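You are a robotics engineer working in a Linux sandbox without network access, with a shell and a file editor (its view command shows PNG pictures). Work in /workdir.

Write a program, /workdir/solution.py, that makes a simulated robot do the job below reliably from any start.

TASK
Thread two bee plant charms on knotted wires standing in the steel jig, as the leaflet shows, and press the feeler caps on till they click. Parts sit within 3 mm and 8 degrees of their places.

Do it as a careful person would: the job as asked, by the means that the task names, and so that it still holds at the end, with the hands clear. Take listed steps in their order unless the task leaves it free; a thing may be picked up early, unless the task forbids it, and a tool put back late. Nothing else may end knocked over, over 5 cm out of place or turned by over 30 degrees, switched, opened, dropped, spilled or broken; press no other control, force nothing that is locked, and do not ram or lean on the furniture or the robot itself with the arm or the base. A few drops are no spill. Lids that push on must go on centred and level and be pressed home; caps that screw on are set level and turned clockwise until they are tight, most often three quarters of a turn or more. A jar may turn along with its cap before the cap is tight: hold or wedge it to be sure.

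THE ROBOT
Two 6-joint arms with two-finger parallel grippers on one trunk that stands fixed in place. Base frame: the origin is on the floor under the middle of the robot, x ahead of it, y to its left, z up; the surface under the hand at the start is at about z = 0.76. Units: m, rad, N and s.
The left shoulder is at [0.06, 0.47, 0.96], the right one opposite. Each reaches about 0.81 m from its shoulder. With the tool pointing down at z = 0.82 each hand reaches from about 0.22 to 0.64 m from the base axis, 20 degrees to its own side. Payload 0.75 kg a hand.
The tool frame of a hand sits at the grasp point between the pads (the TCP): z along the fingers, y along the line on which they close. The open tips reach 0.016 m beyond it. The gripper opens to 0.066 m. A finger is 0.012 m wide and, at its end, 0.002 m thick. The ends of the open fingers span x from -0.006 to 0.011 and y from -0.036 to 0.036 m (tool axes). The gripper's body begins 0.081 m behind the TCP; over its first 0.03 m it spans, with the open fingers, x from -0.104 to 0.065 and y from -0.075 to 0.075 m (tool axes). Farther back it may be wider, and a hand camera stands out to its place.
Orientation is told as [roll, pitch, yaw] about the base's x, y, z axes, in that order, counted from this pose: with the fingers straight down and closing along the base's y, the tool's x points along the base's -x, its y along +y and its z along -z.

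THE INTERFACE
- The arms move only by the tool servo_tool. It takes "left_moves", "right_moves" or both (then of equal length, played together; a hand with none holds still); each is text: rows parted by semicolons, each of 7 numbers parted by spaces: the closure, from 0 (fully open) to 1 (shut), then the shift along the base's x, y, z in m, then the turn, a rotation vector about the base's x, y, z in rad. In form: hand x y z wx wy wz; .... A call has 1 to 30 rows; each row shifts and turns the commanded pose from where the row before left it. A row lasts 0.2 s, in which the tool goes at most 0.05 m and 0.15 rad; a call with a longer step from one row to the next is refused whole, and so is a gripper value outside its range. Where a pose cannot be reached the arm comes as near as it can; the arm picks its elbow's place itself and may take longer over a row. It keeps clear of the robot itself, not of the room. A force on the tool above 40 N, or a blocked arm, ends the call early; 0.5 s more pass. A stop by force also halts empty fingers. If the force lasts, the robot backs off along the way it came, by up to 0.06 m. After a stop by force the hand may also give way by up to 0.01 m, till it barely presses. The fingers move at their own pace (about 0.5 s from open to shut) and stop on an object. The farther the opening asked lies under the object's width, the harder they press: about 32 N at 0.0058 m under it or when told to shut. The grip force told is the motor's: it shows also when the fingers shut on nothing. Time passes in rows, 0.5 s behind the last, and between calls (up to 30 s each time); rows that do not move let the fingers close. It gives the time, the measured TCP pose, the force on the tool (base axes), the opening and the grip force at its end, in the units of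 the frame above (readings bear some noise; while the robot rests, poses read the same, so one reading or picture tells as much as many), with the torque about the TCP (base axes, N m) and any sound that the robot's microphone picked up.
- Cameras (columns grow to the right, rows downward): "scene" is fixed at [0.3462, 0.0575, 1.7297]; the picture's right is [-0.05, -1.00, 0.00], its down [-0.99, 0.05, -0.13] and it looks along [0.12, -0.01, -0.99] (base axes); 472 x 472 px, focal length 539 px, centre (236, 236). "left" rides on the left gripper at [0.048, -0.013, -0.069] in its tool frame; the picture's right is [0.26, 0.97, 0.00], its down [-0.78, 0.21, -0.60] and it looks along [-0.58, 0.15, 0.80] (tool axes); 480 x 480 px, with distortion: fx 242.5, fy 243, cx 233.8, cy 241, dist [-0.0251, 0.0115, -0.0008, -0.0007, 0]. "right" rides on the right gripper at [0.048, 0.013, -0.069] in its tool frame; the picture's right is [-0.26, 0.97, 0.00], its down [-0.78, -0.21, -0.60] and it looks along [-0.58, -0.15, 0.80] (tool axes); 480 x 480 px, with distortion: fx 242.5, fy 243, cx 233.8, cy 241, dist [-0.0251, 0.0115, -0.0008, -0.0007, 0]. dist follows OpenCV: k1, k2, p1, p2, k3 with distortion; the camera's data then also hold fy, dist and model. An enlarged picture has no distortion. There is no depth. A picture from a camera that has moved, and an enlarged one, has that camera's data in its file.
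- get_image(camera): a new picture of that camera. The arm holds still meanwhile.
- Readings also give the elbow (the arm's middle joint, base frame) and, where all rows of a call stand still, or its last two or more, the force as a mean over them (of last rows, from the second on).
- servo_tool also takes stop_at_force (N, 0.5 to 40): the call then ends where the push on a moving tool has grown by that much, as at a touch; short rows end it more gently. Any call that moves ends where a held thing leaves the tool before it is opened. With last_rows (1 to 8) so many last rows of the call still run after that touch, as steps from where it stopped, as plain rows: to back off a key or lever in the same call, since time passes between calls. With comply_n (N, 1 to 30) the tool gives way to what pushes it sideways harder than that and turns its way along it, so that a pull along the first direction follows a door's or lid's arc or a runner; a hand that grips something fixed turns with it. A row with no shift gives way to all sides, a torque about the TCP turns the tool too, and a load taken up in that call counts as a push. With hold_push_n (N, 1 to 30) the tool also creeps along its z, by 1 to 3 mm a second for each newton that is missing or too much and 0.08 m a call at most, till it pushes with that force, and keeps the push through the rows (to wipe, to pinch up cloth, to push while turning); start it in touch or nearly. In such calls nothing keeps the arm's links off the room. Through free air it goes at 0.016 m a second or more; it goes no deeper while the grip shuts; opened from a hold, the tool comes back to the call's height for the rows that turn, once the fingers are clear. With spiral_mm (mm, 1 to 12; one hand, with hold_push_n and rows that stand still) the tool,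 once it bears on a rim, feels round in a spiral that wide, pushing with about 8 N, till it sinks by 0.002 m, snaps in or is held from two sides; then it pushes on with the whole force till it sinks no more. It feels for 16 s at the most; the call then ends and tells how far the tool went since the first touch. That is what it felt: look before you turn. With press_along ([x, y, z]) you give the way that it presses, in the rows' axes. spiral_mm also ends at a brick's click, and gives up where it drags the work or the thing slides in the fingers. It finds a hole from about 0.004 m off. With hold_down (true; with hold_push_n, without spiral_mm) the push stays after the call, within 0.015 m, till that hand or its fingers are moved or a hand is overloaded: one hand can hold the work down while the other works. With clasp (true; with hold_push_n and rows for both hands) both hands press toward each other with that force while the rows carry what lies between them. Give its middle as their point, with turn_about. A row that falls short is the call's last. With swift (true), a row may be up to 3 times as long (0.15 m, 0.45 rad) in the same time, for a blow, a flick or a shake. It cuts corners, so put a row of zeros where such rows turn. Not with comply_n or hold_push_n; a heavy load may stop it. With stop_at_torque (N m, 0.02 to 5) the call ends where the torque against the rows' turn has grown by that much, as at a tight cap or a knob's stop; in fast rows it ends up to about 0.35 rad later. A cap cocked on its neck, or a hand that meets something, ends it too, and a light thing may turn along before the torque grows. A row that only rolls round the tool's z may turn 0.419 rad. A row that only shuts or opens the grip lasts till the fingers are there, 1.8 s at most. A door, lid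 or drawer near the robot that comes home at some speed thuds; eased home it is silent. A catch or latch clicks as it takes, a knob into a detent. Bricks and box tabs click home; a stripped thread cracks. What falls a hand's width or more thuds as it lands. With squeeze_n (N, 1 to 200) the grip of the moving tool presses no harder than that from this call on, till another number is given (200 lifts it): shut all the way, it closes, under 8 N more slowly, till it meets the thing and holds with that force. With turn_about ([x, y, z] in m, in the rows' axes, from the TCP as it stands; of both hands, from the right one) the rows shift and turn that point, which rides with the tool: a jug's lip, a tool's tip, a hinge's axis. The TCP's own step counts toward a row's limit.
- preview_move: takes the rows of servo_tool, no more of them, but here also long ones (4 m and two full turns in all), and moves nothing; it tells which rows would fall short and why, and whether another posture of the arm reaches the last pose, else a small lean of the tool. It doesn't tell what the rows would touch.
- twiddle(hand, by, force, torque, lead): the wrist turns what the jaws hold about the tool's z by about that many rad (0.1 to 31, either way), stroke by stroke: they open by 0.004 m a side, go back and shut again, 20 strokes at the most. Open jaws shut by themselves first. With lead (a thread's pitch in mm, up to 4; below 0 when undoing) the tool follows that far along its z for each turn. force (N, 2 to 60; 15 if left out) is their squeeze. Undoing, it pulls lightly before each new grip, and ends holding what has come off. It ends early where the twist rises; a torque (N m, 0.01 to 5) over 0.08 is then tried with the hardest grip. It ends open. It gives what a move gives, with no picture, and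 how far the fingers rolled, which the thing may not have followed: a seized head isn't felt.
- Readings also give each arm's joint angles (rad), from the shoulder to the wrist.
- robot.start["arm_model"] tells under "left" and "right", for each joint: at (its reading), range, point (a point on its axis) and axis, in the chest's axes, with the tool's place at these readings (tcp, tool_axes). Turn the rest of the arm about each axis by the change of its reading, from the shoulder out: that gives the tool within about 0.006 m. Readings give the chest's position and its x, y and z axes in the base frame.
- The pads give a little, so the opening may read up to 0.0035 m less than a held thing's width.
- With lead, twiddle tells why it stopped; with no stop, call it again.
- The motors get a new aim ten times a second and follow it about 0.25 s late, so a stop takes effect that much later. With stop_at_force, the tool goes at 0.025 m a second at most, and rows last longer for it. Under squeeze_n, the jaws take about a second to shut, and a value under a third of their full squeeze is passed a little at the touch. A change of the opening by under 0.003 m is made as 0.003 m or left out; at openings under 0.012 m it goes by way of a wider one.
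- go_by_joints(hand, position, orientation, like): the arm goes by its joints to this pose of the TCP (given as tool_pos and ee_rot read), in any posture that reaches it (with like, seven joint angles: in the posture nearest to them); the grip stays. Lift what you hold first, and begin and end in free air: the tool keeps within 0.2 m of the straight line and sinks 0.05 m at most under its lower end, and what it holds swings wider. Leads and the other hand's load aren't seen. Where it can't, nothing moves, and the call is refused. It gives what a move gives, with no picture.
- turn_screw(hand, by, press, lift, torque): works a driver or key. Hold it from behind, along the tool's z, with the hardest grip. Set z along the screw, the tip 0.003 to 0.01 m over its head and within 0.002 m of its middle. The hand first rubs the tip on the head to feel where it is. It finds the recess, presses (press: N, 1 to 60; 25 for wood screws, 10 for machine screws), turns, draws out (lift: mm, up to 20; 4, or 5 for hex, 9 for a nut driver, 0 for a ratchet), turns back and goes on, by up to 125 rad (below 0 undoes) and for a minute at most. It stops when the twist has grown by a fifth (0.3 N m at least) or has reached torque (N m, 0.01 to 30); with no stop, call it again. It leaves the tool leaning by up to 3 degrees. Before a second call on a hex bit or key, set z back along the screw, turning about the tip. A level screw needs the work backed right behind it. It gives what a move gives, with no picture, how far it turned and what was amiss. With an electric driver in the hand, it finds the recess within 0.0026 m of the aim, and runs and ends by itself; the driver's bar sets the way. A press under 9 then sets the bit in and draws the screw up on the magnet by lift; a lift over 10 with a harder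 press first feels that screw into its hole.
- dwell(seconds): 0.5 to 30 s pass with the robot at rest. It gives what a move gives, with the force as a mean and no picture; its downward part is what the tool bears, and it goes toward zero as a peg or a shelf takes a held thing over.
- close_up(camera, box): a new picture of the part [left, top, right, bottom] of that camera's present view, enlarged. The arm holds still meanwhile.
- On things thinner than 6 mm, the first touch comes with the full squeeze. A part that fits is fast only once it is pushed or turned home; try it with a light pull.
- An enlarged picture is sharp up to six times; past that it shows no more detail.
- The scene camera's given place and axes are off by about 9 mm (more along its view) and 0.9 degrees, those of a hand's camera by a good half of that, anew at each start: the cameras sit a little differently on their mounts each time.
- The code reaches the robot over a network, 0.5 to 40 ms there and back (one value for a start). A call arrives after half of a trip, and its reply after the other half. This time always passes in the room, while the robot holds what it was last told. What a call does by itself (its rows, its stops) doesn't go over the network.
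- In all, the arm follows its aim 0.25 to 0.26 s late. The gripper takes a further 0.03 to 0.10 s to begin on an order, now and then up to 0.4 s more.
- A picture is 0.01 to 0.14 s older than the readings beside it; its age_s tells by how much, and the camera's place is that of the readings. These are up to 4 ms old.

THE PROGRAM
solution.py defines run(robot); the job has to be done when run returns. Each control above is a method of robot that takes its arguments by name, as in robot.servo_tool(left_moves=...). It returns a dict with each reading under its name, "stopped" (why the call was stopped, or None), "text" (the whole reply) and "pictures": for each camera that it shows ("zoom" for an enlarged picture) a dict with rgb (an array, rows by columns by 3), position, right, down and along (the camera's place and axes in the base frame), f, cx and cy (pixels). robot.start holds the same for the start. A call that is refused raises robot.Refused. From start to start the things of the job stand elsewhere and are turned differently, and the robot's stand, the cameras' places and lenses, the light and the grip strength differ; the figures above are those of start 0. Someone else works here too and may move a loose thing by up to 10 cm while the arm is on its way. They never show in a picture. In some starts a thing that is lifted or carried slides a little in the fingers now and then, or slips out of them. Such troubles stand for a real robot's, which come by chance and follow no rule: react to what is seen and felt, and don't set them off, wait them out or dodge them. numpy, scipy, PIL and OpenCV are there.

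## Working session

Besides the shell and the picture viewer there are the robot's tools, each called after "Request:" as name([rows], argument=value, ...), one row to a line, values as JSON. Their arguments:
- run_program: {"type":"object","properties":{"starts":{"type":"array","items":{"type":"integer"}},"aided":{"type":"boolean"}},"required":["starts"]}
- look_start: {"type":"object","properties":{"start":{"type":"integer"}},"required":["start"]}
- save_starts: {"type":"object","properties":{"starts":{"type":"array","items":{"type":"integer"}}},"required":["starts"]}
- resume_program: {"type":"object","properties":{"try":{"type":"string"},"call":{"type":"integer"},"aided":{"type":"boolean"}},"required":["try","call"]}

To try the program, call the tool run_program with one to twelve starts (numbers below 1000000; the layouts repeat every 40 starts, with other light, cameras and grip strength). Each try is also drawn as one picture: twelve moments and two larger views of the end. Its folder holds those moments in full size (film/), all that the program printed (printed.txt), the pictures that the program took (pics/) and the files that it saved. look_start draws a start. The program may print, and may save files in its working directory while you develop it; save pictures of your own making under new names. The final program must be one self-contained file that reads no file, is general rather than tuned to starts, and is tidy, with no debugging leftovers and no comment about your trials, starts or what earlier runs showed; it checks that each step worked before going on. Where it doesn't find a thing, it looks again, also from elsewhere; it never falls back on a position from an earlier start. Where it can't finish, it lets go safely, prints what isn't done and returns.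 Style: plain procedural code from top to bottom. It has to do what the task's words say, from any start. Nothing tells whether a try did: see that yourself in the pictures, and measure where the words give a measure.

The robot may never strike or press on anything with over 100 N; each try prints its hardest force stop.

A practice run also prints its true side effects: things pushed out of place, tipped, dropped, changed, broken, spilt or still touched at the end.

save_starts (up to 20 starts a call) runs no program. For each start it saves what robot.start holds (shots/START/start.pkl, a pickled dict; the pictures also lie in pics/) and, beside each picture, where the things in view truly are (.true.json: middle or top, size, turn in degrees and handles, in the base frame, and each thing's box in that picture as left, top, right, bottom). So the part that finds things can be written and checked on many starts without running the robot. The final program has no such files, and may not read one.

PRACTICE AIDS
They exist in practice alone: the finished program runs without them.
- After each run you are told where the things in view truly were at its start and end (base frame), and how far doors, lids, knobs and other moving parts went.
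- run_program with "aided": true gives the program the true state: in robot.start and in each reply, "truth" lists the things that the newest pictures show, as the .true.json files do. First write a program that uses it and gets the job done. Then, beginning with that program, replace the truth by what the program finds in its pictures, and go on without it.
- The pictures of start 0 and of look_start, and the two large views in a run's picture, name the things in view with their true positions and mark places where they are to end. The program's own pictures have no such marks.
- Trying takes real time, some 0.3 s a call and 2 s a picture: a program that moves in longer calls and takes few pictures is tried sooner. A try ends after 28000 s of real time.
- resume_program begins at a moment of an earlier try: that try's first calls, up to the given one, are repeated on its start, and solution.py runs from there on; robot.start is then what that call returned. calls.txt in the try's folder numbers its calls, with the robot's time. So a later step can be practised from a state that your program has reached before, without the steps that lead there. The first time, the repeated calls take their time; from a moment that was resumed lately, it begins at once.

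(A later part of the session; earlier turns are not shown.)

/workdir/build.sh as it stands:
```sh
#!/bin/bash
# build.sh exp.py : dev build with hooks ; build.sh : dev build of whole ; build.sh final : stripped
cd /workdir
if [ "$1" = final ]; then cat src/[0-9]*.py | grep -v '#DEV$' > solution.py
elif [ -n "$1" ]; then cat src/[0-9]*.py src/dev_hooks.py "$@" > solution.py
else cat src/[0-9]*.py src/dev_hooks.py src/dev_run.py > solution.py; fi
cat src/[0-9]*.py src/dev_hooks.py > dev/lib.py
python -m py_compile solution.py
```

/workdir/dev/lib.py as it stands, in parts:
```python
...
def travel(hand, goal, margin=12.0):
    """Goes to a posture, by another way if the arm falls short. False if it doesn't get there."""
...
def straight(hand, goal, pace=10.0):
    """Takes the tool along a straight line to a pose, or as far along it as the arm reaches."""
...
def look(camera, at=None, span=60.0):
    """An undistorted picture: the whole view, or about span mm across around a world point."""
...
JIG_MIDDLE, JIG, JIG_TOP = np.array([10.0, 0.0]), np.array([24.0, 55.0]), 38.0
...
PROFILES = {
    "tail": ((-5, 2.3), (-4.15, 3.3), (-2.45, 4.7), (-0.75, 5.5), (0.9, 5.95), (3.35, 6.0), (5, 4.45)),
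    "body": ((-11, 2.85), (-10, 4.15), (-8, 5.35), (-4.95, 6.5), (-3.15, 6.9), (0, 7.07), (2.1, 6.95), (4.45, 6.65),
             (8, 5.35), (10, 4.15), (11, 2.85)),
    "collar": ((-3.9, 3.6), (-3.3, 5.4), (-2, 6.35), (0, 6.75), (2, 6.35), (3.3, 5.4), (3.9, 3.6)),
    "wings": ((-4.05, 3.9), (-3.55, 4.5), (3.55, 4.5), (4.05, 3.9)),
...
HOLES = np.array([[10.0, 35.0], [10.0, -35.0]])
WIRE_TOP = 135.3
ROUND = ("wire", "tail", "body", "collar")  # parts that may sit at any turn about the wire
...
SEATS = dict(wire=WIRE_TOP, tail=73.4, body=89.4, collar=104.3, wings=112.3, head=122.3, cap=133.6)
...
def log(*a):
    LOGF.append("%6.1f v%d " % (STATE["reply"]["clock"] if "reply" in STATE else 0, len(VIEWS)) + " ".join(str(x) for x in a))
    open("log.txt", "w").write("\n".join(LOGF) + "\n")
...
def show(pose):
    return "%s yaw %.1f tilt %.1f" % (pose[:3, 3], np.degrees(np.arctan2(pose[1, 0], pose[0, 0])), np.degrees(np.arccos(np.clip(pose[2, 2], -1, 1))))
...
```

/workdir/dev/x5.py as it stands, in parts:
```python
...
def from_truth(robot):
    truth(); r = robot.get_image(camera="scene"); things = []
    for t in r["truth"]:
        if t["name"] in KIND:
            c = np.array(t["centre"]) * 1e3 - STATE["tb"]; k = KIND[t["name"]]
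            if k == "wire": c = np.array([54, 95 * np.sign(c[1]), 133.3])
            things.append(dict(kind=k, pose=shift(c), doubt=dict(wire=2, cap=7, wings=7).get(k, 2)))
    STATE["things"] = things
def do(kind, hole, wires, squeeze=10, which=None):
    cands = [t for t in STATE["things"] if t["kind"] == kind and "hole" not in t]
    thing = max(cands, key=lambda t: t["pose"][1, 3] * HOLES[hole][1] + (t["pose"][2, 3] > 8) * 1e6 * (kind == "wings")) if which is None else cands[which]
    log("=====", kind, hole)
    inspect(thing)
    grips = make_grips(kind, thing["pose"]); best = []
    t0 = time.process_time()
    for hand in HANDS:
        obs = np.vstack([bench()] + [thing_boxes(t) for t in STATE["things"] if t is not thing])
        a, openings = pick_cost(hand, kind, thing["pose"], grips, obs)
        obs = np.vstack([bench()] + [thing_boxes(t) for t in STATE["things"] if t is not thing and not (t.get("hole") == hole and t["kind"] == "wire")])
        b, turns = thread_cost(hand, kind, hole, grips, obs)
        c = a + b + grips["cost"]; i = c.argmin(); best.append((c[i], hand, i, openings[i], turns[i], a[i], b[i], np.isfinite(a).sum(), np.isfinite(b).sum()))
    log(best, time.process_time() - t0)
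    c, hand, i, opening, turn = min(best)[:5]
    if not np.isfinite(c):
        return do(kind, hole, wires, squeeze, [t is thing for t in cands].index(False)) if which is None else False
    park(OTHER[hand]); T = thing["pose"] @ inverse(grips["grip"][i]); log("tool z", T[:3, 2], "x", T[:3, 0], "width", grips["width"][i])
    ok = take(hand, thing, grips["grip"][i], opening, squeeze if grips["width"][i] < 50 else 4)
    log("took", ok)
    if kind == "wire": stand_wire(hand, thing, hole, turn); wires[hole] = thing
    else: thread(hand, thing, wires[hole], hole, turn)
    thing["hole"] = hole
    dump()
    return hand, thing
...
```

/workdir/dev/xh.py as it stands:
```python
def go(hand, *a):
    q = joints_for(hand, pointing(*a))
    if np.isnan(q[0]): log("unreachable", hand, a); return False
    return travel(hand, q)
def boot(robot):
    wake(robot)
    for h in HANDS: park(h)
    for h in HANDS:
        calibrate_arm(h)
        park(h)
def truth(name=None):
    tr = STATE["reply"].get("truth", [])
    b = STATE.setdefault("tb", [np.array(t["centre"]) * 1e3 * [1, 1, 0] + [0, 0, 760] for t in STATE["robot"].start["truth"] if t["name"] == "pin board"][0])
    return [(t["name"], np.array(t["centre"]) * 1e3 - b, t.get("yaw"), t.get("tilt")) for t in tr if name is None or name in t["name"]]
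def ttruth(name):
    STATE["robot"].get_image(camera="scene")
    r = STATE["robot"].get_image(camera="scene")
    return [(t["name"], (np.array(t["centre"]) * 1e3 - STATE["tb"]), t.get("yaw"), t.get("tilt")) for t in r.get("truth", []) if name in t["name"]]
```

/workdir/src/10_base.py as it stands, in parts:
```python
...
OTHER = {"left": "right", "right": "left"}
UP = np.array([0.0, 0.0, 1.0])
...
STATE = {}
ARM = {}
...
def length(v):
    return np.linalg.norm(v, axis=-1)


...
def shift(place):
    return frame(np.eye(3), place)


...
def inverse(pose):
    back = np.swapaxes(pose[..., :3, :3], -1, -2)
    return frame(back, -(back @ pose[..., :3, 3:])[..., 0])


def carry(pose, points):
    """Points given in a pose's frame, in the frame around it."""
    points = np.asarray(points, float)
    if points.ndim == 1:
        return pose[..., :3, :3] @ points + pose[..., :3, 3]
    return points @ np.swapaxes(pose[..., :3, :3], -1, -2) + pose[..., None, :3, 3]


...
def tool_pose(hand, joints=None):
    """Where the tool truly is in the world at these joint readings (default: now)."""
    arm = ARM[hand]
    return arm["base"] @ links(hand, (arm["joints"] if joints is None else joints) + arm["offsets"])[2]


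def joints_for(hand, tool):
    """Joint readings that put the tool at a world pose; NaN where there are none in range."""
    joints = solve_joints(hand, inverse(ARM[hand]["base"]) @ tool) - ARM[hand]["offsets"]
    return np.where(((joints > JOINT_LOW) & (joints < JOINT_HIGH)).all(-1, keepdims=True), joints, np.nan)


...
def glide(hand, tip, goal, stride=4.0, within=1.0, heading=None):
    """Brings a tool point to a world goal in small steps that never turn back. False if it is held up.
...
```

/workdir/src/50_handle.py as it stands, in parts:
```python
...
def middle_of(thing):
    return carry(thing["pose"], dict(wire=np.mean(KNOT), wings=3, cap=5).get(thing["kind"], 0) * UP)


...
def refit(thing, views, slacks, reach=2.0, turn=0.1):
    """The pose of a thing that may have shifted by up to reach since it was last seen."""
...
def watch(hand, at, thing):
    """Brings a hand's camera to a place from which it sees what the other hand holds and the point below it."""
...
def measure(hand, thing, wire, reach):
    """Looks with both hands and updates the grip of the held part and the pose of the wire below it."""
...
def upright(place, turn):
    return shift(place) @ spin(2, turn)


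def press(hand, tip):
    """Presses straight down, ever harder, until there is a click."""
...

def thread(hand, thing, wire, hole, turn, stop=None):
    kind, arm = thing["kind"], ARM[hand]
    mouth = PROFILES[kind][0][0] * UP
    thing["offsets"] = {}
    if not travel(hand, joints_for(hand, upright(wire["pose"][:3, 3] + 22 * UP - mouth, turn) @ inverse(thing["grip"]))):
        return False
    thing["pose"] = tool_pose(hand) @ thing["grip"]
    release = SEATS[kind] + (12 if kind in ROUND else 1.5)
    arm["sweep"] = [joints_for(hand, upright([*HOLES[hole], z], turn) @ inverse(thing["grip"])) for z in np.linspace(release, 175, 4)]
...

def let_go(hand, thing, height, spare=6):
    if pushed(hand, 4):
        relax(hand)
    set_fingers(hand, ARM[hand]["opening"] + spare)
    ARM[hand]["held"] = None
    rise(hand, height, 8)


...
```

```bash
cd /workdir; python - <<'E'
s=open('src/50_handle.py').read()
a=s.index('def thread(hand'); b=s.index('def let_go')
new='''def enter(hand, thing, wire, turn):
    """Brings the held part's hole down over the wire's top, anew each time that it comes to bear on it."""
    mouth = PROFILES[thing["kind"]][0][0] * UP
    for _ in range(8):
        straight(hand, upright(wire["pose"][:3, 3] + 14 * UP - mouth, turn) @ inverse(thing["grip"]))
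        glide(hand, carry(thing["grip"], mouth), wire["pose"][:3, 3] + 6 * UP, 3, 1.5, -UP)
        measure(hand, thing, wire, 1.2)
        glide(hand, carry(thing["grip"], mouth), wire["pose"][:3, 3] - 5 * UP, 2.5, 1.5, -UP)
        measure(hand, thing, wire, 2.0)
        place = carry(inverse(wire["pose"]), carry(thing["pose"], mouth))
        log("  in", place, STATE["reply"][hand + "_force"])  #DEV
        if place[2] < -1.5 and length(place[:2]) < 2.2:
            return True
        glide(hand, carry(thing["grip"], mouth), wire["pose"][:3, 3] + 6 * UP, 4, 2, UP)
    return False


def thread(hand, thing, wire, hole, turn, stop=None):
    kind, arm = thing["kind"], ARM[hand]
    mouth = PROFILES[kind][0][0] * UP
    thing["offsets"] = {}
    if not travel(hand, joints_for(hand, upright(wire["pose"][:3, 3] + 22 * UP - mouth, turn) @ inverse(thing["grip"]))):
        return False
    thing["pose"] = tool_pose(hand) @ thing["grip"]
    release = SEATS[kind] + (12 if kind in ROUND else 1.5)
    arm["sweep"] = [joints_for(hand, upright([*HOLES[hole], z], turn) @ inverse(thing["grip"])) for z in np.linspace(release, 175, 4)]
    arm["sweep"] = [q for q in arm["sweep"] if not np.isnan(q[0])]
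    log("  watching", watch(OTHER[hand], wire["pose"][:3, 3] + 7 * UP, thing))
    arm["sweep"] = []
    measure(hand, thing, wire, 3.0)
    log("  entered", enter(hand, thing, wire, turn))
    if kind == "cap":
        press(hand, thing["grip"][:3, 3])
        measure(hand, thing, wire, 2.0)
    else:
        goal = carry(wire["pose"], (release - WIRE_TOP) * UP) + (wire["pose"][:3, 2] - UP) * (release - JIG_TOP) * -0.5
        log("  lowered", glide(hand, thing["grip"][:3, 3], goal, 5, 1.5, -UP))
    log("  seated", show(tool_pose(hand) @ thing["grip"]), STATE["reply"][hand + "_force"])  #DEV
    thing["pose"] = tool_pose(hand) @ thing["grip"]
    look(OTHER[hand], middle_of(thing), 80)
    let_go(hand, thing, WIRE_TOP + 25 - thing["pose"][2, 3])
    thing["pose"] = upright([*HOLES[hole], SEATS[kind]], turn)
    fit = refit(thing, [look(OTHER[hand], middle_of(thing), 80), look(hand, middle_of(thing), 80)], [0.7, 0.7], 2.5, 0.15)
    log("  left", show(fit["pose"]), round(fit["score"], 2))
    return True


'''
open('src/50_handle.py','w').write(s[:a]+new+s[b:])
s=open('dev/xh.py').read()
s=s.replace('things.append(dict(kind=k, pose=shift(c), doubt=','things.append(dict(kind=k, tilt=t.get("tilt") or 0, pose=shift(c), doubt=')
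s=s.replace('(t["pose"][2, 3] > 8) * 1e6 * (kind == "wings")','(abs(t["tilt"] - 90) < 3) * 1e6 * (kind == "wings")')
open('dev/xh.py','w').write(s)
s=open('dev/x5.py').read()
s=s.replace('squeeze if grips["width"][i] < 50 else 4','200 if kind == "cap" else 15 if grips["width"][i] < 50 else 6')
open('dev/x5.py','w').write(s)
E
./build.sh dev/xh.py dev/x5.py
```

```text
(no output)
```

Request:
run_program(starts=[1,3,4,9,10,17], aided=true)

```text
start 1: the program crashed; ended at 556 s after 353 calls; force stops 0; side effects: bee head1 is still touched; picture: runs/024_start1/film.png
truly, at the start (base frame, m): knotted twin wire middle [0.548, 0.046, 0.832], turned -90.0 degrees; tail bead middle [0.445, 0.055, 0.78], turned -90.0 degrees; striped body bead middle [0.355, 0.088, 0.771], turned 71.0 degrees; collar bead middle [0.445, 0.105, 0.779], turned -90.0 degrees; eyelet with wings middle [0.4, 0.162, 0.769], turned 57.0 degrees; eyed head bead middle [0.351, -0.035, 0.766], turned 99.0 degrees; knotted twin wire middle [0.548, -0.146, 0.832], turned -90.0 degrees; tail bead middle [0.445, -0.155, 0.78], turned -90.0 degrees; striped body bead middle [0.516, 0.171, 0.771], turned 59.0 degrees; collar bead middle [0.445, -0.205, 0.779], turned -90.0 degrees; eyelet with wings middle [0.379, -0.152, 0.769], turned -9.0 degrees; eyed head bead middle [0.475, 0.118, 0.776], turned 64.0 degrees; feeler cap middle [0.394, -0.084, 0.764], turned -19.0 degrees; feeler cap middle [0.588, 0.085, 0.766], turned -169.0 degrees; threading jig middle [0.505, -0.05, 0.784], turned -90.0 degrees; pin board middle [0.495, -0.05, 0.777], turned -90.0 degrees
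truly, at the end (base frame, m): knotted twin wire middle [0.506, -0.014, 0.834], turned -174.0 degrees; tail bead middle [0.506, -0.014, 0.832], turned -61.0 degrees; striped body bead middle [0.355, 0.088, 0.771], turned 71.0 degrees; collar bead middle [0.445, 0.105, 0.779], turned -90.0 degrees; eyelet with wings middle [0.507, -0.014, 0.866], turned 91.0 degrees; eyed head bead middle [0.351, -0.035, 0.766], turned 99.0 degrees; striped body bead middle [0.506, -0.014, 0.848], turned 68.0 degrees; eyelet with wings middle [0.379, -0.152, 0.769], turned -9.0 degrees; eyed head bead middle [0.508, -0.015, 0.93], turned -86.0 degrees; feeler cap middle [0.394, -0.084, 0.764], turned -19.0 degrees; feeler cap middle [0.588, 0.085, 0.766], turned -169.0 degrees; threading jig middle [0.505, -0.05, 0.784], turned -90.0 degrees; pin board middle [0.495, -0.05, 0.777], turned -90.0 degrees; pair of wings middle [0.636, 0.224, 0.765], turned -87.0 degrees; bee charm leaflet middle [0.828, -0.013, 0.884], turned -91.0 degrees; wing dish middle [0.655, 0.225, 0.771], turned -90.0 degrees
truly, parts that move: vise jaw slides from 0 (shut) to 30 (open) mm: 10 at the start, 10 to 10 on the way, 10 at the end; vise crank turns from 0 (shut) to 2690 (open) degrees: 900 at the start, 900 to 900 on the way, 900 at the end; tool drawer slides from 0 (shut) to 320 (open) mm: 0 at the start, 0 to 0 on the way, 0 at the end
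  r = _umath_linalg.det(a, signature=signature)
Traceback (most recent call last):
  File "solution.py", line 1413, in run
    for kind in ORDER: do(kind, 0, wires)
                       ~~^^^^^^^^^^^^^^^^
  File "solution.py", line 1406, in do
    else: thread(hand, thing, wires[hole], hole, turn)
          ~~~~~~^^^^^^^^^^^^^^^^^^^^^^^^^^^^^^^^^^^^^^
  File "solution.py", line 1279, in thread
    log("  entered", enter(hand, thing, wire, turn))
                     ~~~~~^^^^^^^^^^^^^^^^^^^^^^^^^
  File "solution.py", line 1253, in enter
    straight(hand, upright(wire["pose"][:3, 3] + 14 * UP - mouth, turn) @ inverse(thing["grip"]))
    ~~~~~~~~^^^^^^^^^^^^^^^^^^^^^^^^^^^^^^^^^^^^^^^^^^^^^^^^^^^^^^^^^^^^^^^^^^^^^^^^^^^^^^^^^^^^^
  File "solution.py", line 442, in straight
    return len(corners) > 0 and follow(hand, corners, pace) and len(corners) == count
                                ~~~~~~^^^^^^^^^^^^^^^^^^^^^
  File "solution.py", line 223, in follow
    steps = np.array([twist_between(a, b) for a, b in zip(tools, tools[1:])])
                      ~~~~~~~~~~~~~^^^^^^
  File "solution.py", line 74, in twist_between
    turn = Rotation.from_matrix(end[:3, :3] @ start[:3, :3].T).as_rotvec()
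           ~~~~~~~~~~~~~~~~~~~~^^^^^^^^^^^^^^^^^^^^^^^^^^^^^^^
  File "scipy/spatial/transform/_rotation.pyx", line 1159, in scipy.spatial.transform._rotation.Rotation.from_matrix
numpy.linalg.LinAlgError: SVD did not converge

start 3: the program ran to its end; ended at 819 s after 535 calls; force stops 0; side effects: bee cap0 is still touched; picture: runs/024_start3/film.png
truly, at the start (base frame, m): tail bead middle [0.445, 0.055, 0.78], turned -90.0 degrees; striped body bead middle [0.394, 0.065, 0.767], turned 104.0 degrees; collar bead middle [0.445, 0.105, 0.779], turned -90.0 degrees; eyelet with wings middle [0.363, 0.069, 0.769], turned 67.0 degrees; eyed head bead middle [0.512, -0.188, 0.776], turned -39.0 degrees; knotted twin wire middle [0.548, -0.146, 0.832], turned -90.0 degrees; tail bead middle [0.445, -0.155, 0.78], turned -90.0 degrees; striped body bead middle [0.485, -0.236, 0.781], turned -147.0 degrees; collar bead middle [0.445, -0.205, 0.779], turned -90.0 degrees; eyelet with wings middle [0.387, -0.109, 0.764], turned -36.0 degrees; eyed head bead middle [0.355, -0.002, 0.766], turned -85.0 degrees; feeler cap middle [0.49, 0.05, 0.774], turned 111.0 degrees; feeler cap middle [0.531, -0.239, 0.774], turned -80.0 degrees; threading jig middle [0.505, -0.05, 0.784], turned -90.0 degrees; pin board middle [0.495, -0.05, 0.777], turned -90.0 degrees; vise jaw middle [0.329, 0.47, 0.824], slid to 0.01 (shut 0.0, open 0.03)
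truly, at the end (base frame, m): knotted twin wire middle [0.505, -0.016, 0.851], turned -175.0 degrees; striped body bead middle [0.505, -0.017, 0.865], turned -156.0 degrees; collar bead middle [0.505, -0.017, 0.88], turned -74.0 degrees; eyelet with wings middle [0.505, -0.017, 0.891], turned 80.0 degrees; eyed head bead middle [0.505, -0.018, 0.898], turned -101.0 degrees; tail bead middle [0.445, -0.155, 0.78], turned -90.0 degrees; striped body bead middle [0.485, -0.236, 0.781], turned -147.0 degrees; collar bead middle [0.445, -0.205, 0.779], turned -90.0 degrees; eyelet with wings middle [0.387, -0.109, 0.764], turned -36.0 degrees; eyed head bead middle [0.355, -0.002, 0.766], turned -85.0 degrees; feeler cap middle [0.505, -0.018, 0.917], turned 85.0 degrees; feeler cap middle [0.531, -0.239, 0.774], turned -80.0 degrees; threading jig middle [0.505, -0.05, 0.784], turned -90.0 degrees; pin board middle [0.495, -0.05, 0.777], turned -90.0 degrees; pair of wings middle [0.636, 0.224, 0.765], turned -87.0 degrees; wing dish middle [0.655, 0.225, 0.771], turned -90.0 degrees
truly, parts that move: vise jaw slides from 0 (shut) to 30 (open) mm: 10 at the start, 10 to 10 on the way, 10 at the end; vise crank turns from 0 (shut) to 2690 (open) degrees: 900 at the start, 900 to 900 on the way, 900 at the end; tool drawer slides from 0 (shut) to 320 (open) mm: 0 at the start, 0 to 0 on the way, 0 at the end; pliers handle turns from 0 (shut) to 34 (open) degrees: 0 at the start, 0 to 0 on the way, 0 at the end

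start 4: the program ran to its end; ended at 753 s after 493 calls; force stops 0; side effects: none; picture: runs/024_start4/film.png
truly, at the start (base frame, m): knotted twin wire middle [0.548, 0.146, 0.832], turned -90.0 degrees; tail bead middle [0.445, 0.155, 0.78], turned -90.0 degrees; striped body bead middle [0.42, 0.272, 0.767], turned -5.0 degrees; collar bead middle [0.445, 0.205, 0.779], turned -90.0 degrees; eyelet with wings middle [0.396, 0.047, 0.764], turned 74.0 degrees; eyed head bead middle [0.364, -0.005, 0.766], turned 176.0 degrees; knotted twin wire middle [0.548, -0.046, 0.832], turned -90.0 degrees; tail bead middle [0.445, -0.055, 0.78], turned -90.0 degrees; striped body bead middle [0.503, -0.205, 0.771], turned 179.0 degrees; collar bead middle [0.445, -0.105, 0.779], turned -90.0 degrees; eyelet with wings middle [0.431, -0.176, 0.769], turned -138.0 degrees; eyed head bead middle [0.598, 0.081, 0.766], turned 22.0 degrees; feeler cap middle [0.416, -0.021, 0.774], turned -75.0 degrees; feeler cap middle [0.359, 0.154, 0.764], turned 147.0 degrees; threading jig middle [0.505, 0.05, 0.784], turned -90.0 degrees; pin board middle [0.495, 0.05, 0.777], turned -90.0 degrees
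truly, at the end (base frame, m): knotted twin wire middle [0.508, 0.085, 0.834], turned -76.0 degrees; tail bead middle [0.523, 0.174, 0.775], turned 148.0 degrees; striped body bead middle [0.509, 0.085, 0.839], turned -147.0 degrees; collar bead middle [0.509, 0.085, 0.854], turned 152.0 degrees; eyelet with wings middle [0.396, 0.047, 0.764], turned 74.0 degrees; eyed head bead middle [0.509, 0.085, 0.864], turned -75.0 degrees; tail bead middle [0.445, -0.055, 0.78], turned -90.0 degrees; collar bead middle [0.445, -0.105, 0.779], turned -90.0 degrees; eyelet with wings middle [0.431, -0.176, 0.769], turned -138.0 degrees; eyed head bead middle [0.598, 0.081, 0.766], turned 22.0 degrees; feeler cap middle [0.416, -0.021, 0.774], turned -75.0 degrees; feeler cap middle [0.51, 0.085, 0.9], turned 104.0 degrees; threading jig middle [0.506, 0.05, 0.784], turned -91.0 degrees; pin board middle [0.495, 0.05, 0.777], turned -90.0 degrees; bee charm leaflet middle [0.82, 0.09, 0.884], turned -90.0 degrees; pair of wings middle [0.636, 0.324, 0.765], turned -87.0 degrees
truly, parts that move: vise jaw slides from 0 (shut) to 30 (open) mm: 10 at the start, 10 to 10 on the way, 10 at the end; vise crank turns from 0 (shut) to 2690 (open) degrees: 900 at the start, 900 to 900 on the way, 900 at the end; tool drawer slides from 0 (shut) to 320 (open) mm: 0 at the start, 0 to 0 on the way, 0 at the end

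start 9: the program ran to its end; ended at 1030 s after 742 calls; force stops 0; side effects: bee cap0 is still touched; picture: runs/024_start9/film.png
truly, at the start (base frame, m): knotted twin wire middle [0.548, 0.146, 0.832], turned -90.0 degrees; tail bead middle [0.445, 0.155, 0.78], turned -90.0 degrees; striped body bead middle [0.356, 0.057, 0.771], turned 178.0 degrees; collar bead middle [0.445, 0.205, 0.779], turned -90.0 degrees; eyelet with wings middle [0.495, 0.242, 0.774], turned -98.0 degrees; eyed head bead middle [0.563, 0.036, 0.776], turned 29.0 degrees; knotted twin wire middle [0.548, -0.046, 0.832], turned -90.0 degrees; tail bead middle [0.445, -0.055, 0.78], turned -90.0 degrees; striped body bead middle [0.564, -0.162, 0.771], turned 100.0 degrees; collar bead middle [0.445, -0.105, 0.779], turned -90.0 degrees; eyelet with wings middle [0.561, 0.219, 0.774], turned -40.0 degrees; eyed head bead middle [0.462, -0.196, 0.766], turned -151.0 degrees; feeler cap middle [0.365, -0.076, 0.764], turned -59.0 degrees; feeler cap middle [0.59, -0.104, 0.767], turned -5.0 degrees; threading jig middle [0.505, 0.05, 0.784], turned -90.0 degrees; pin board middle [0.495, 0.05, 0.777], turned -90.0 degrees
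truly, at the end (base frame, m): knotted twin wire middle [0.498, 0.069, 0.928], turned -156.0 degrees; tail bead middle [0.588, 0.093, 0.765], turned 84.0 degrees; striped body bead middle [0.634, 0.034, 0.767], turned -33.0 degrees; collar bead middle [0.61, 0.088, 0.764], turned 129.0 degrees; eyelet with wings middle [0.505, 0.136, 0.774], turned -115.0 degrees; eyed head bead middle [0.562, 0.037, 0.776], turned 29.0 degrees; knotted twin wire middle [0.547, -0.046, 0.832], turned -90.0 degrees; tail bead middle [0.444, -0.055, 0.78], turned -90.0 degrees; striped body bead middle [0.564, -0.162, 0.771], turned 100.0 degrees; collar bead middle [0.445, -0.105, 0.779], turned -90.0 degrees; eyelet with wings middle [0.56, 0.219, 0.774], turned -40.0 degrees; eyed head bead middle [0.499, 0.069, 0.927], turned 137.0 degrees; feeler cap middle [0.501, 0.077, 0.993], turned 48.0 degrees; feeler cap middle [0.59, -0.104, 0.767], turned -5.0 degrees; threading jig middle [0.502, 0.04, 0.784], turned -91.0 degrees; pin board middle [0.494, 0.05, 0.777], turned -90.0 degrees
truly, parts that move: vise jaw slides from 0 (shut) to 30 (open) mm: 10 at the start, 10 to 10 on the way, 10 at the end; tool drawer slides from 0 (shut) to 320 (open) mm: 0 at the start, 0 to 0 on the way, 0 at the end; punch lever turns from 0 (shut) to 24 (open) degrees: -0 at the start, -0 to -0 on the way, -0 at the end; pliers handle turns from 0 (shut) to 23 (open) degrees: 22.6 at the start, 22.6 to 22.6 on the way, 22.6 at the end

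start 10: the program ran to its end; ended at 955 s after 746 calls; force stops 1, the hardest at 40 N; side effects: none; picture: runs/024_start10/film.png
truly, at the start (base frame, m): knotted twin wire middle [0.548, 0.046, 0.832], turned -90.0 degrees; tail bead middle [0.445, 0.055, 0.78], turned -90.0 degrees; striped body bead middle [0.563, 0.01, 0.781], turned 119.0 degrees; collar bead middle [0.445, 0.105, 0.779], turned -90.0 degrees; eyelet with wings middle [0.386, 0.104, 0.764], turned -33.0 degrees; eyed head bead middle [0.53, 0.193, 0.766], turned 40.0 degrees; knotted twin wire middle [0.548, -0.146, 0.832], turned -90.0 degrees; tail bead middle [0.445, -0.155, 0.78], turned -90.0 degrees; striped body bead middle [0.57, -0.068, 0.781], turned -11.0 degrees; collar bead middle [0.445, -0.205, 0.779], turned -90.0 degrees; eyelet with wings middle [0.38, -0.04, 0.764], turned -38.0 degrees; eyed head bead middle [0.526, -0.207, 0.776], turned 50.0 degrees; feeler cap middle [0.399, 0.023, 0.766], turned 98.0 degrees; feeler cap middle [0.362, -0.23, 0.764], turned 168.0 degrees; threading jig middle [0.505, -0.05, 0.784], turned -90.0 degrees; pin board middle [0.495, -0.05, 0.777], turned -90.0 degrees
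truly, at the end (base frame, m): knotted twin wire middle [0.504, -0.015, 0.834], turned -160.0 degrees; tail bead middle [0.503, -0.015, 0.832], turned -42.0 degrees; striped body bead middle [0.503, -0.016, 0.848], turned 138.0 degrees; collar bead middle [0.445, 0.105, 0.779], turned -90.0 degrees; eyelet with wings middle [0.386, 0.104, 0.764], turned -33.0 degrees; eyed head bead middle [0.502, -0.016, 0.873], turned -81.0 degrees; knotted twin wire middle [0.548, -0.147, 0.832], turned -90.0 degrees; tail bead middle [0.445, -0.155, 0.78], turned -90.0 degrees; striped body bead middle [0.57, -0.068, 0.781], turned -11.0 degrees; collar bead middle [0.503, -0.016, 0.863], turned -63.0 degrees; eyelet with wings middle [0.38, -0.04, 0.764], turned -38.0 degrees; eyed head bead middle [0.526, -0.207, 0.776], turned 50.0 degrees; feeler cap middle [0.455, -0.055, 0.774], turned 124.0 degrees; feeler cap middle [0.362, -0.23, 0.764], turned 168.0 degrees; threading jig middle [0.505, -0.05, 0.784], turned -90.0 degrees; pin board middle [0.495, -0.05, 0.777], turned -90.0 degrees
truly, parts that move: vise jaw slides from 0 (shut) to 30 (open) mm: 10 at the start, 10 to 10 on the way, 10 at the end; vise crank turns from 0 (shut) to 2690 (open) degrees: 900 at the start, 900 to 900 on the way, 900 at the end; tool drawer slides from 0 (shut) to 320 (open) mm: 0 at the start, 0 to 0 on the way, 0 at the end

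start 17: the program ran to its end; ended at 927 s after 634 calls; force stops 0; side effects: none; picture: runs/024_start17/film.png
truly, at the start (base frame, m): knotted twin wire middle [0.548, 0.096, 0.832], turned -90.0 degrees; tail bead middle [0.445, 0.105, 0.78], turned -90.0 degrees; striped body bead middle [0.561, 0.249, 0.771], turned -115.0 degrees; collar bead middle [0.445, 0.155, 0.779], turned -90.0 degrees; eyelet with wings middle [0.447, 0.21, 0.767], turned -39.0 degrees; eyed head bead middle [0.345, 0.041, 0.766], turned -14.0 degrees; knotted twin wire middle [0.548, -0.096, 0.832], turned -90.0 degrees; tail bead middle [0.445, -0.105, 0.78], turned -90.0 degrees; striped body bead middle [0.603, -0.132, 0.767], turned -74.0 degrees; collar bead middle [0.445, -0.155, 0.779], turned -90.0 degrees; eyelet with wings middle [0.401, -0.214, 0.764], turned -40.0 degrees; eyed head bead middle [0.381, -0.155, 0.766], turned -118.0 degrees; feeler cap middle [0.4, 0.013, 0.764], turned -29.0 degrees; feeler cap middle [0.393, -0.093, 0.764], turned -22.0 degrees; threading jig middle [0.505, 0.0, 0.784], turned -90.0 degrees; pin board middle [0.495, 0.0, 0.777], turned -90.0 degrees
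truly, at the end (base frame, m): knotted twin wire middle [0.606, -0.032, 0.768], turned -139.0 degrees; tail bead middle [0.396, 0.091, 0.765], turned -135.0 degrees; striped body bead middle [0.51, 0.313, 0.767], turned -92.0 degrees; collar bead middle [0.445, 0.154, 0.779], turned -90.0 degrees; eyelet with wings middle [0.447, 0.211, 0.766], turned -39.0 degrees; eyed head bead middle [0.619, 0.015, 0.766], turned 148.0 degrees; knotted twin wire middle [0.548, -0.097, 0.832], turned -90.0 degrees; tail bead middle [0.445, -0.106, 0.78], turned -90.0 degrees; striped body bead middle [0.603, -0.132, 0.767], turned -74.0 degrees; collar bead middle [0.393, -0.121, 0.764], turned 175.0 degrees; eyelet with wings middle [0.401, -0.214, 0.764], turned -40.0 degrees; eyed head bead middle [0.381, -0.155, 0.766], turned -118.0 degrees; feeler cap middle [0.4, 0.013, 0.764], turned -29.0 degrees; feeler cap middle [0.556, 0.012, 0.776], turned 46.0 degrees; threading jig middle [0.509, -0.002, 0.784], turned -94.0 degrees; pin board middle [0.495, 0.0, 0.777], turned -90.0 degrees
truly, parts that move: vise jaw slides from 0 (shut) to 30 (open) mm: 10 at the start, 10 to 10 on the way, 10 at the end; vise crank turns from 0 (shut) to 2690 (open) degrees: 900 at the start, 900 to 900 on the way, 900 at the end; tool drawer slides from 0 (shut) to 320 (open) mm: 0 at the start, 0 to 0 on the way, 0 at the end
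```

```bash
cd /workdir; for s in 1 3 4; do echo "#### $s"; grep -E "=====|  in |entered|watching|lowered|seated|left \[|STOPPED|TEXT|press|took|stands|shut|no way|fell" runs/024_start$s/log.txt | cut -c1-150; done
```

```text
#### 1
  43.9 v8 pad left [ 0.17 -0.43 -0.15] 0.63
  91.3 v16 ===== wire 0
 131.3 v20   shut 4.3 13.6
 142.5 v21 took True
 174.9 v28   stands [ 11.39  36.3  135.14] yaw -84.0 tilt 0.9 0.77
 174.9 v28 ===== tail 0
 217.1 v32   shut 10.7 13.6
 225.5 v33 took True
 237.6 v33   watching True
 248.8 v39   in [ 0.63  0.62 -5.16] [-1.1, 1.8, 0.5]
 248.8 v39   entered True
 261.1 v39   lowered True
 261.1 v39   seated [11.93 35.49 84.4 ] yaw 60.8 tilt 0.6 [-3.4, 3.7, 1.5]
 269.3 v42   left [11.57 36.15 74.02] yaw 60.4 tilt 1.4 0.74
 269.3 v42 ===== body 0
 313.1 v46   shut 12.6 10.9
 321.3 v47 took True
 334.6 v47   watching True
 346.1 v53   in [ 0.07  0.58 -3.52] [0.4, 0.5, 1.7]
 346.1 v53   entered True
 357.9 v53   lowered True
 357.9 v53   seated [ 10.5   35.87 100.02] yaw 24.3 tilt 1.1 [1.3, -0.5, 0.6]
 364.5 v56   left [11.26 35.34 89.55] yaw 22.5 tilt 1.3 0.73
 364.5 v56 ===== collar 0
 384.1 v58 ===== collar 0
 401.7 v60 ===== wings 0
 439.4 v64   shut 8.200000000000001 16.2
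 444.8 v65 took True
 458.4 v65   watching True
 471.6 v71   in [-0.41  0.46 -5.56] [2.7, -1.4, 0.0]
 471.6 v71   entered True
 478.5 v71   lowered True
 478.5 v71   seated [ 12.26  37.33 113.6 ] yaw -179.1 tilt 1.7 [-1.5, 3.4, 1.6]
 483.9 v74   left [ 11.23  35.62 109.83] yaw -180.0 tilt 14.6 0.33
 483.9 v74 ===== head 0
 531.6 v79   shut 13.0 13.4
 535.6 v80 took True
 555.7 v80   watching True
#### 3
  43.5 v8 pad left [-0.05 -0.4   0.2 ] 0.61
  91.2 v16 ===== wire 0
 129.2 v20   shut 4.2 15.2
 138.6 v21 took True
 179.5 v28   stands [ 12.63  33.46 135.35] yaw -84.0 tilt 1.3 0.75
 179.5 v28 ===== tail 0
 224.8 v32   shut 10.6 13.5
 233.1 v33 took True
 249.2 v33   watching True
 257.7 v39   in [-0.76  0.82 -3.72] [-0.4, 0.3, 0.7]
 257.7 v39   entered True
 269.1 v39   lowered True
 269.1 v39   seated [10.51 34.67 82.98] yaw 179.9 tilt 0.6 [-3.0, 3.2, 1.8]
 282.0 v42   left [10.33 34.17 73.04] yaw -162.5 tilt 1.8 0.77
 282.0 v42 ===== body 0
 331.5 v46   shut 12.5 14.3
 338.9 v47 took True
 360.4 v47   watching True
 368.4 v53   in [ 0.28 -0.51 -3.61] [0.3, 0.1, 1.4]
 368.4 v53   entered True
 378.0 v53   lowered True
 378.0 v53   seated [ 11.    32.96 100.17] yaw -84.7 tilt 0.4 [-4.6, 3.1, 1.2]
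 386.4 v56   left [10.36 33.49 88.86] yaw -86.7 tilt 2.0 0.77
 386.4 v56 ===== collar 0
 435.3 v60   shut 12.200000000000001 14.2
 440.9 v61 took True
 460.0 v61   watching True
 473.7 v67   in [ 0.06 -0.09 -4.42] [-3.4, 2.4, 1.2]
 473.7 v67   entered True
 478.7 v67   lowered True
 478.7 v67   seated [  9.71  33.46 115.9 ] yaw 11.0 tilt 1.0 [-0.7, 0.5, 1.3]
 486.4 v70   left [  9.11  32.33 103.73] yaw 23.2 tilt 1.7 0.66
 486.4 v70 ===== wings 0
 533.3 v74   shut 54.699999999999996 6.9
 538.8 v75 took True
 553.5 v75   watching True
 564.6 v81   in [ 0.03  0.1  -5.27] [-0.4, 0.1, 1.0]
 564.6 v81   entered True
 570.9 v81   lowered True
 570.9 v81   seated [ 10.72  33.75 112.14] yaw 0.1 tilt 0.7 [-1.1, 1.4, 1.2]
 580.6 v84   left [ 10.59  33.5  111.73] yaw 0.4 tilt 1.6 0.8
 580.6 v84 ===== head 0
 609.9 v87 ===== head 0
 664.4 v92   shut 12.200000000000001 14.4
 668.9 v93 took True
 688.8 v93   watching True
 700.6 v99   in [ 0.1  -0.11 -4.27] [1.8, 1.4, 0.9]
 700.6 v99   entered True
 704.3 v99   lowered True
 704.3 v99   seated [ 11.86  33.36 124.03] yaw 1.2 tilt 2.3 [-2.2, -2.6, 1.4]
 713.3 v102   left [ 12.07  32.79 121.61] yaw 1.0 tilt 3.7 0.87
 713.3 v102 ===== cap 0
 756.7 v106   shut 9.9 28.9
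 761.7 v107 took True
 778.6 v107   watching True
 790.0 v113   in [-1.49  0.09 -4.52] [-1.0, 2.6, 1.7]
 790.0 v113   entered True
 792.5 v113    press [ 0.11  0.14 -0.28] [-0.9, 1.4, 3.1] [0.01, -0.02, -0.02] [ 13.13  32.55 135.51] yaw -2.6 tilt 1.2
 793.7 v114    press [ 0.22  0.33 -0.61] [-1.6, 0.5, 7.9] [-0.05, -0.05, 0.03] [ 13.24  32.75 135.18] yaw -2.6 tilt 1.0
 794.9 v115    press [ 0.15  0.27 -0.79] [-0.6, 0.8, 9.3] [-0.12, -0.18, 0.01] [ 13.17  32.69 135.  ] yaw -2.6 tilt 1.1
 796.0 v116 TEXT ['heard: snap']
 796.0 v116    press [-1.36 -0.73 -2.59] [-1.5, 0.6, 13.1] [-0.05, -0.06, -0.03] [ 11.66  31.69 133.21] yaw -2.7 tilt 1.1
 797.2 v117    press [-1.85 -1.52 -4.  ] [0.1, -0.4, 14.4] [-0.1, -0.29, 0.05] [ 11.16  30.9  131.79] yaw -3.0 tilt 1.2
 798.4 v118    press [-1.94 -1.33 -5.92] [0.3, 0.3, 17.5] [-0.12, -0.23, 0.02] [ 11.07  31.09 129.88] yaw -3.0 tilt 1.5
 799.5 v119    press [-1.81 -1.41 -6.54] [-0.1, -0.2, 18.6] [-0.2, -0.26, 0.1] [ 11.2   31.01 129.26] yaw -3.1 tilt 1.6
 800.7 v120    press [-0.89 -1.25 -7.69] [0.2, -2.2, 21.4] [-0.23, -0.32, 0.06] [ 12.13  31.17 128.1 ] yaw -3.3 tilt 1.8
 801.9 v121    press [-0.42 -0.64 -8.26] [-0.3, -0.6, 24.6] [-0.17, -0.35, 0.0] [ 12.59  31.78 127.54] yaw -3.4 tilt 1.8
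 803.1 v122    press [-0.37 -0.84 -8.96] [0.5, -3.1, 26.9] [-0.28, -0.37, 0.08] [ 12.65  31.58 126.83] yaw -3.6 tilt 2.0
 804.2 v123    press [-0.62 -0.71 -9.46] [1.1, -1.6, 29.4] [-0.15, -0.34, -0.02] [ 12.4   31.7  126.34] yaw -3.6 tilt 2.1
 805.4 v124    press [ -0.61  -0.11 -10.72] [0.4, -3.4, 31.2] [-0.31, -0.41, 0.08] [ 12.41  32.31 125.08] yaw -3.6 tilt 2.2
 807.2 v127   seated [ 10.81  30.88 130.06] yaw -6.1 tilt 2.8 [-0.2, -1.2, 2.3]
 818.8 v130   left [  7.34  36.88 134.55] yaw 8.0 tilt 2.6 0.22
#### 4
  45.0 v8 pad left [ 0.53 -0.66 -0.76] 0.62
  92.3 v16 ===== wire 0
 130.3 v20   shut 4.2 17.6
 140.7 v21 took True
 176.7 v28   stands [ 11.85  37.81 135.35] yaw -0.0 tilt 1.4 0.77
 176.7 v28 ===== tail 0
 228.1 v32   shut 10.9 14.7
 232.1 v33 took True
 245.7 v33   watching True
 258.3 v39   in [ 0.43  0.01 -1.53] [1.5, -3.3, 7.2]
 258.3 v39   entered True
 260.1 v39   lowered False
 260.1 v39   seated [ 11.44  35.17 138.82] yaw -3.7 tilt 0.9 [-0.3, -0.2, 7.3]
 262.4 v40 TEXT ['heard: thud']
 270.3 v42   left [ 7.15 34.05 76.  ] yaw -40.5 tilt 26.3 0.18
 270.3 v42 ===== body 0
 308.0 v46   shut 12.6 11.1
 313.5 v47 took True
 329.6 v47   watching True
 337.9 v53   in [ 0.39  0.5  -4.29] [-3.0, 2.1, 1.2]
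 337.9 v53   entered True
 348.1 v53   lowered True
 348.1 v53   seated [  8.25  34.37 101.94] yaw -84.3 tilt 0.8 [-3.3, 1.2, 1.7]
 355.6 v56   left [ 7.06 34.24 86.4 ] yaw -83.7 tilt 13.0 0.3
 355.6 v56 ===== collar 0
 399.2 v60   shut 12.6 11.2
 404.0 v61 took True
 421.3 v61   watching True
 431.1 v67   in [-0.35  0.14 -4.02] [1.2, -1.6, 0.4]
 431.1 v67   entered True
 436.9 v67   lowered True
 436.9 v67   seated [  7.4   35.37 116.6 ] yaw -93.6 tilt 1.0 [1.4, 0.2, 1.7]
 443.5 v70   left [  7.18  37.32 102.19] yaw -93.3 tilt 28.2 0.17
 443.5 v70 ===== wings 0
 463.2 v72 ===== wings 0
 481.7 v74 ===== head 0
 512.4 v77 ===== head 0
 574.4 v82   shut 12.8 14.0
 580.8 v83 took True
 589.1 v83   watching False
 601.6 v89   in [-2.26  0.33 -4.86] [1.2, -1.6, 1.2]
 623.5 v93   in [-2.35 -0.58 -3.72] [-0.4, 1.2, 1.1]
 645.5 v97   in [-1.93 -0.01 -3.71] [-0.1, 0.5, 1.6]
 645.5 v97   entered True
 648.9 v97   lowered True
 648.9 v97   seated [ 12.52  36.85 123.7 ] yaw 0.3 tilt 1.6 [-0.6, 2.1, 1.6]
 655.8 v100   left [  8.9   32.4  121.55] yaw -13.4 tilt 47.9 0.19
 655.8 v100 ===== cap 0
 696.0 v104   shut 10.1 32.5
 702.6 v105 took True
 720.0 v105   watching True
 730.6 v111   in [-0.53  0.17 -4.49] [-2.3, 2.5, 2.5]
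 730.6 v111   entered True
 732.9 v111    press [ 0.33 -0.73 -0.19] [-1.7, 1.9, 3.8] [-0.01, -0.02, 0.02] [ 12.41  34.08 135.91] yaw 0.0 tilt 0.9
 734.1 v112    press [ 0.47 -0.16 -0.53] [-2.3, 1.6, 7.9] [-0.01, -0.07, -0.11] [ 12.55  34.64 135.57] yaw 0.1 tilt 1.2
 735.3 v113    press [ 0.7  -0.53 -0.62] [0.6, -0.5, 10.7] [0.01, -0.08, 0.03] [ 12.78  34.28 135.48] yaw 0.1 tilt 1.0
 736.5 v114    press [ 0.48  0.12 -2.35] [1.3, -0.6, 11.6] [-0.02, -0.09, -0.06] [ 12.56  34.92 133.75] yaw 0.2 tilt 1.0
 737.6 v115 TEXT ['heard: snap']
 737.6 v115    press [-0.47  0.62 -5.23] [1.0, 0.0, 15.0] [-0.03, -0.17, -0.1] [ 11.61  35.42 130.87] yaw 0.2 tilt 1.2
 738.8 v116    press [-0.71  1.03 -5.6 ] [-0.7, 0.9, 17.5] [0.01, -0.26, -0.02] [ 11.36  35.83 130.5 ] yaw 0.3 tilt 1.5
 740.0 v117    press [-1.31  0.69 -6.13] [-0.6, 2.6, 20.9] [0.0, -0.22, -0.1] [ 10.76  35.5  129.97] yaw 0.3 tilt 1.5
 741.2 v118    press [-1.49  0.29 -7.42] [-1.4, 1.2, 21.7] [0.03, -0.31, 0.04] [ 10.59  35.1  128.68] yaw 0.2 tilt 1.5
 742.4 v119    press [ -2.26  -0.15 -13.11] [-0.9, 0.3, 21.7] [0.06, -0.28, 0.05] [  9.81  34.65 122.99] yaw -0.2 tilt 2.2
 743.4 v120 STOPPED left stopped in row 3 (left hand): the held thing left the tool; the commanded pose is now the measured one
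 743.4 v120    press [-10.2   11.47 -55.89] [-0.8, 1.2, 0.0] [0.03, -0.11, 0.03] [ 1.87 46.27 80.21] yaw 1.1 tilt 6.6
 744.4 v123   seated [ 1.71 46.35 80.12] yaw 0.8 tilt 6.9 [-0.1, -0.6, -2.5]
 753.1 v126   left [ 14.83  35.26 134.6 ] yaw 12.1 tilt 1.4 0.81
```

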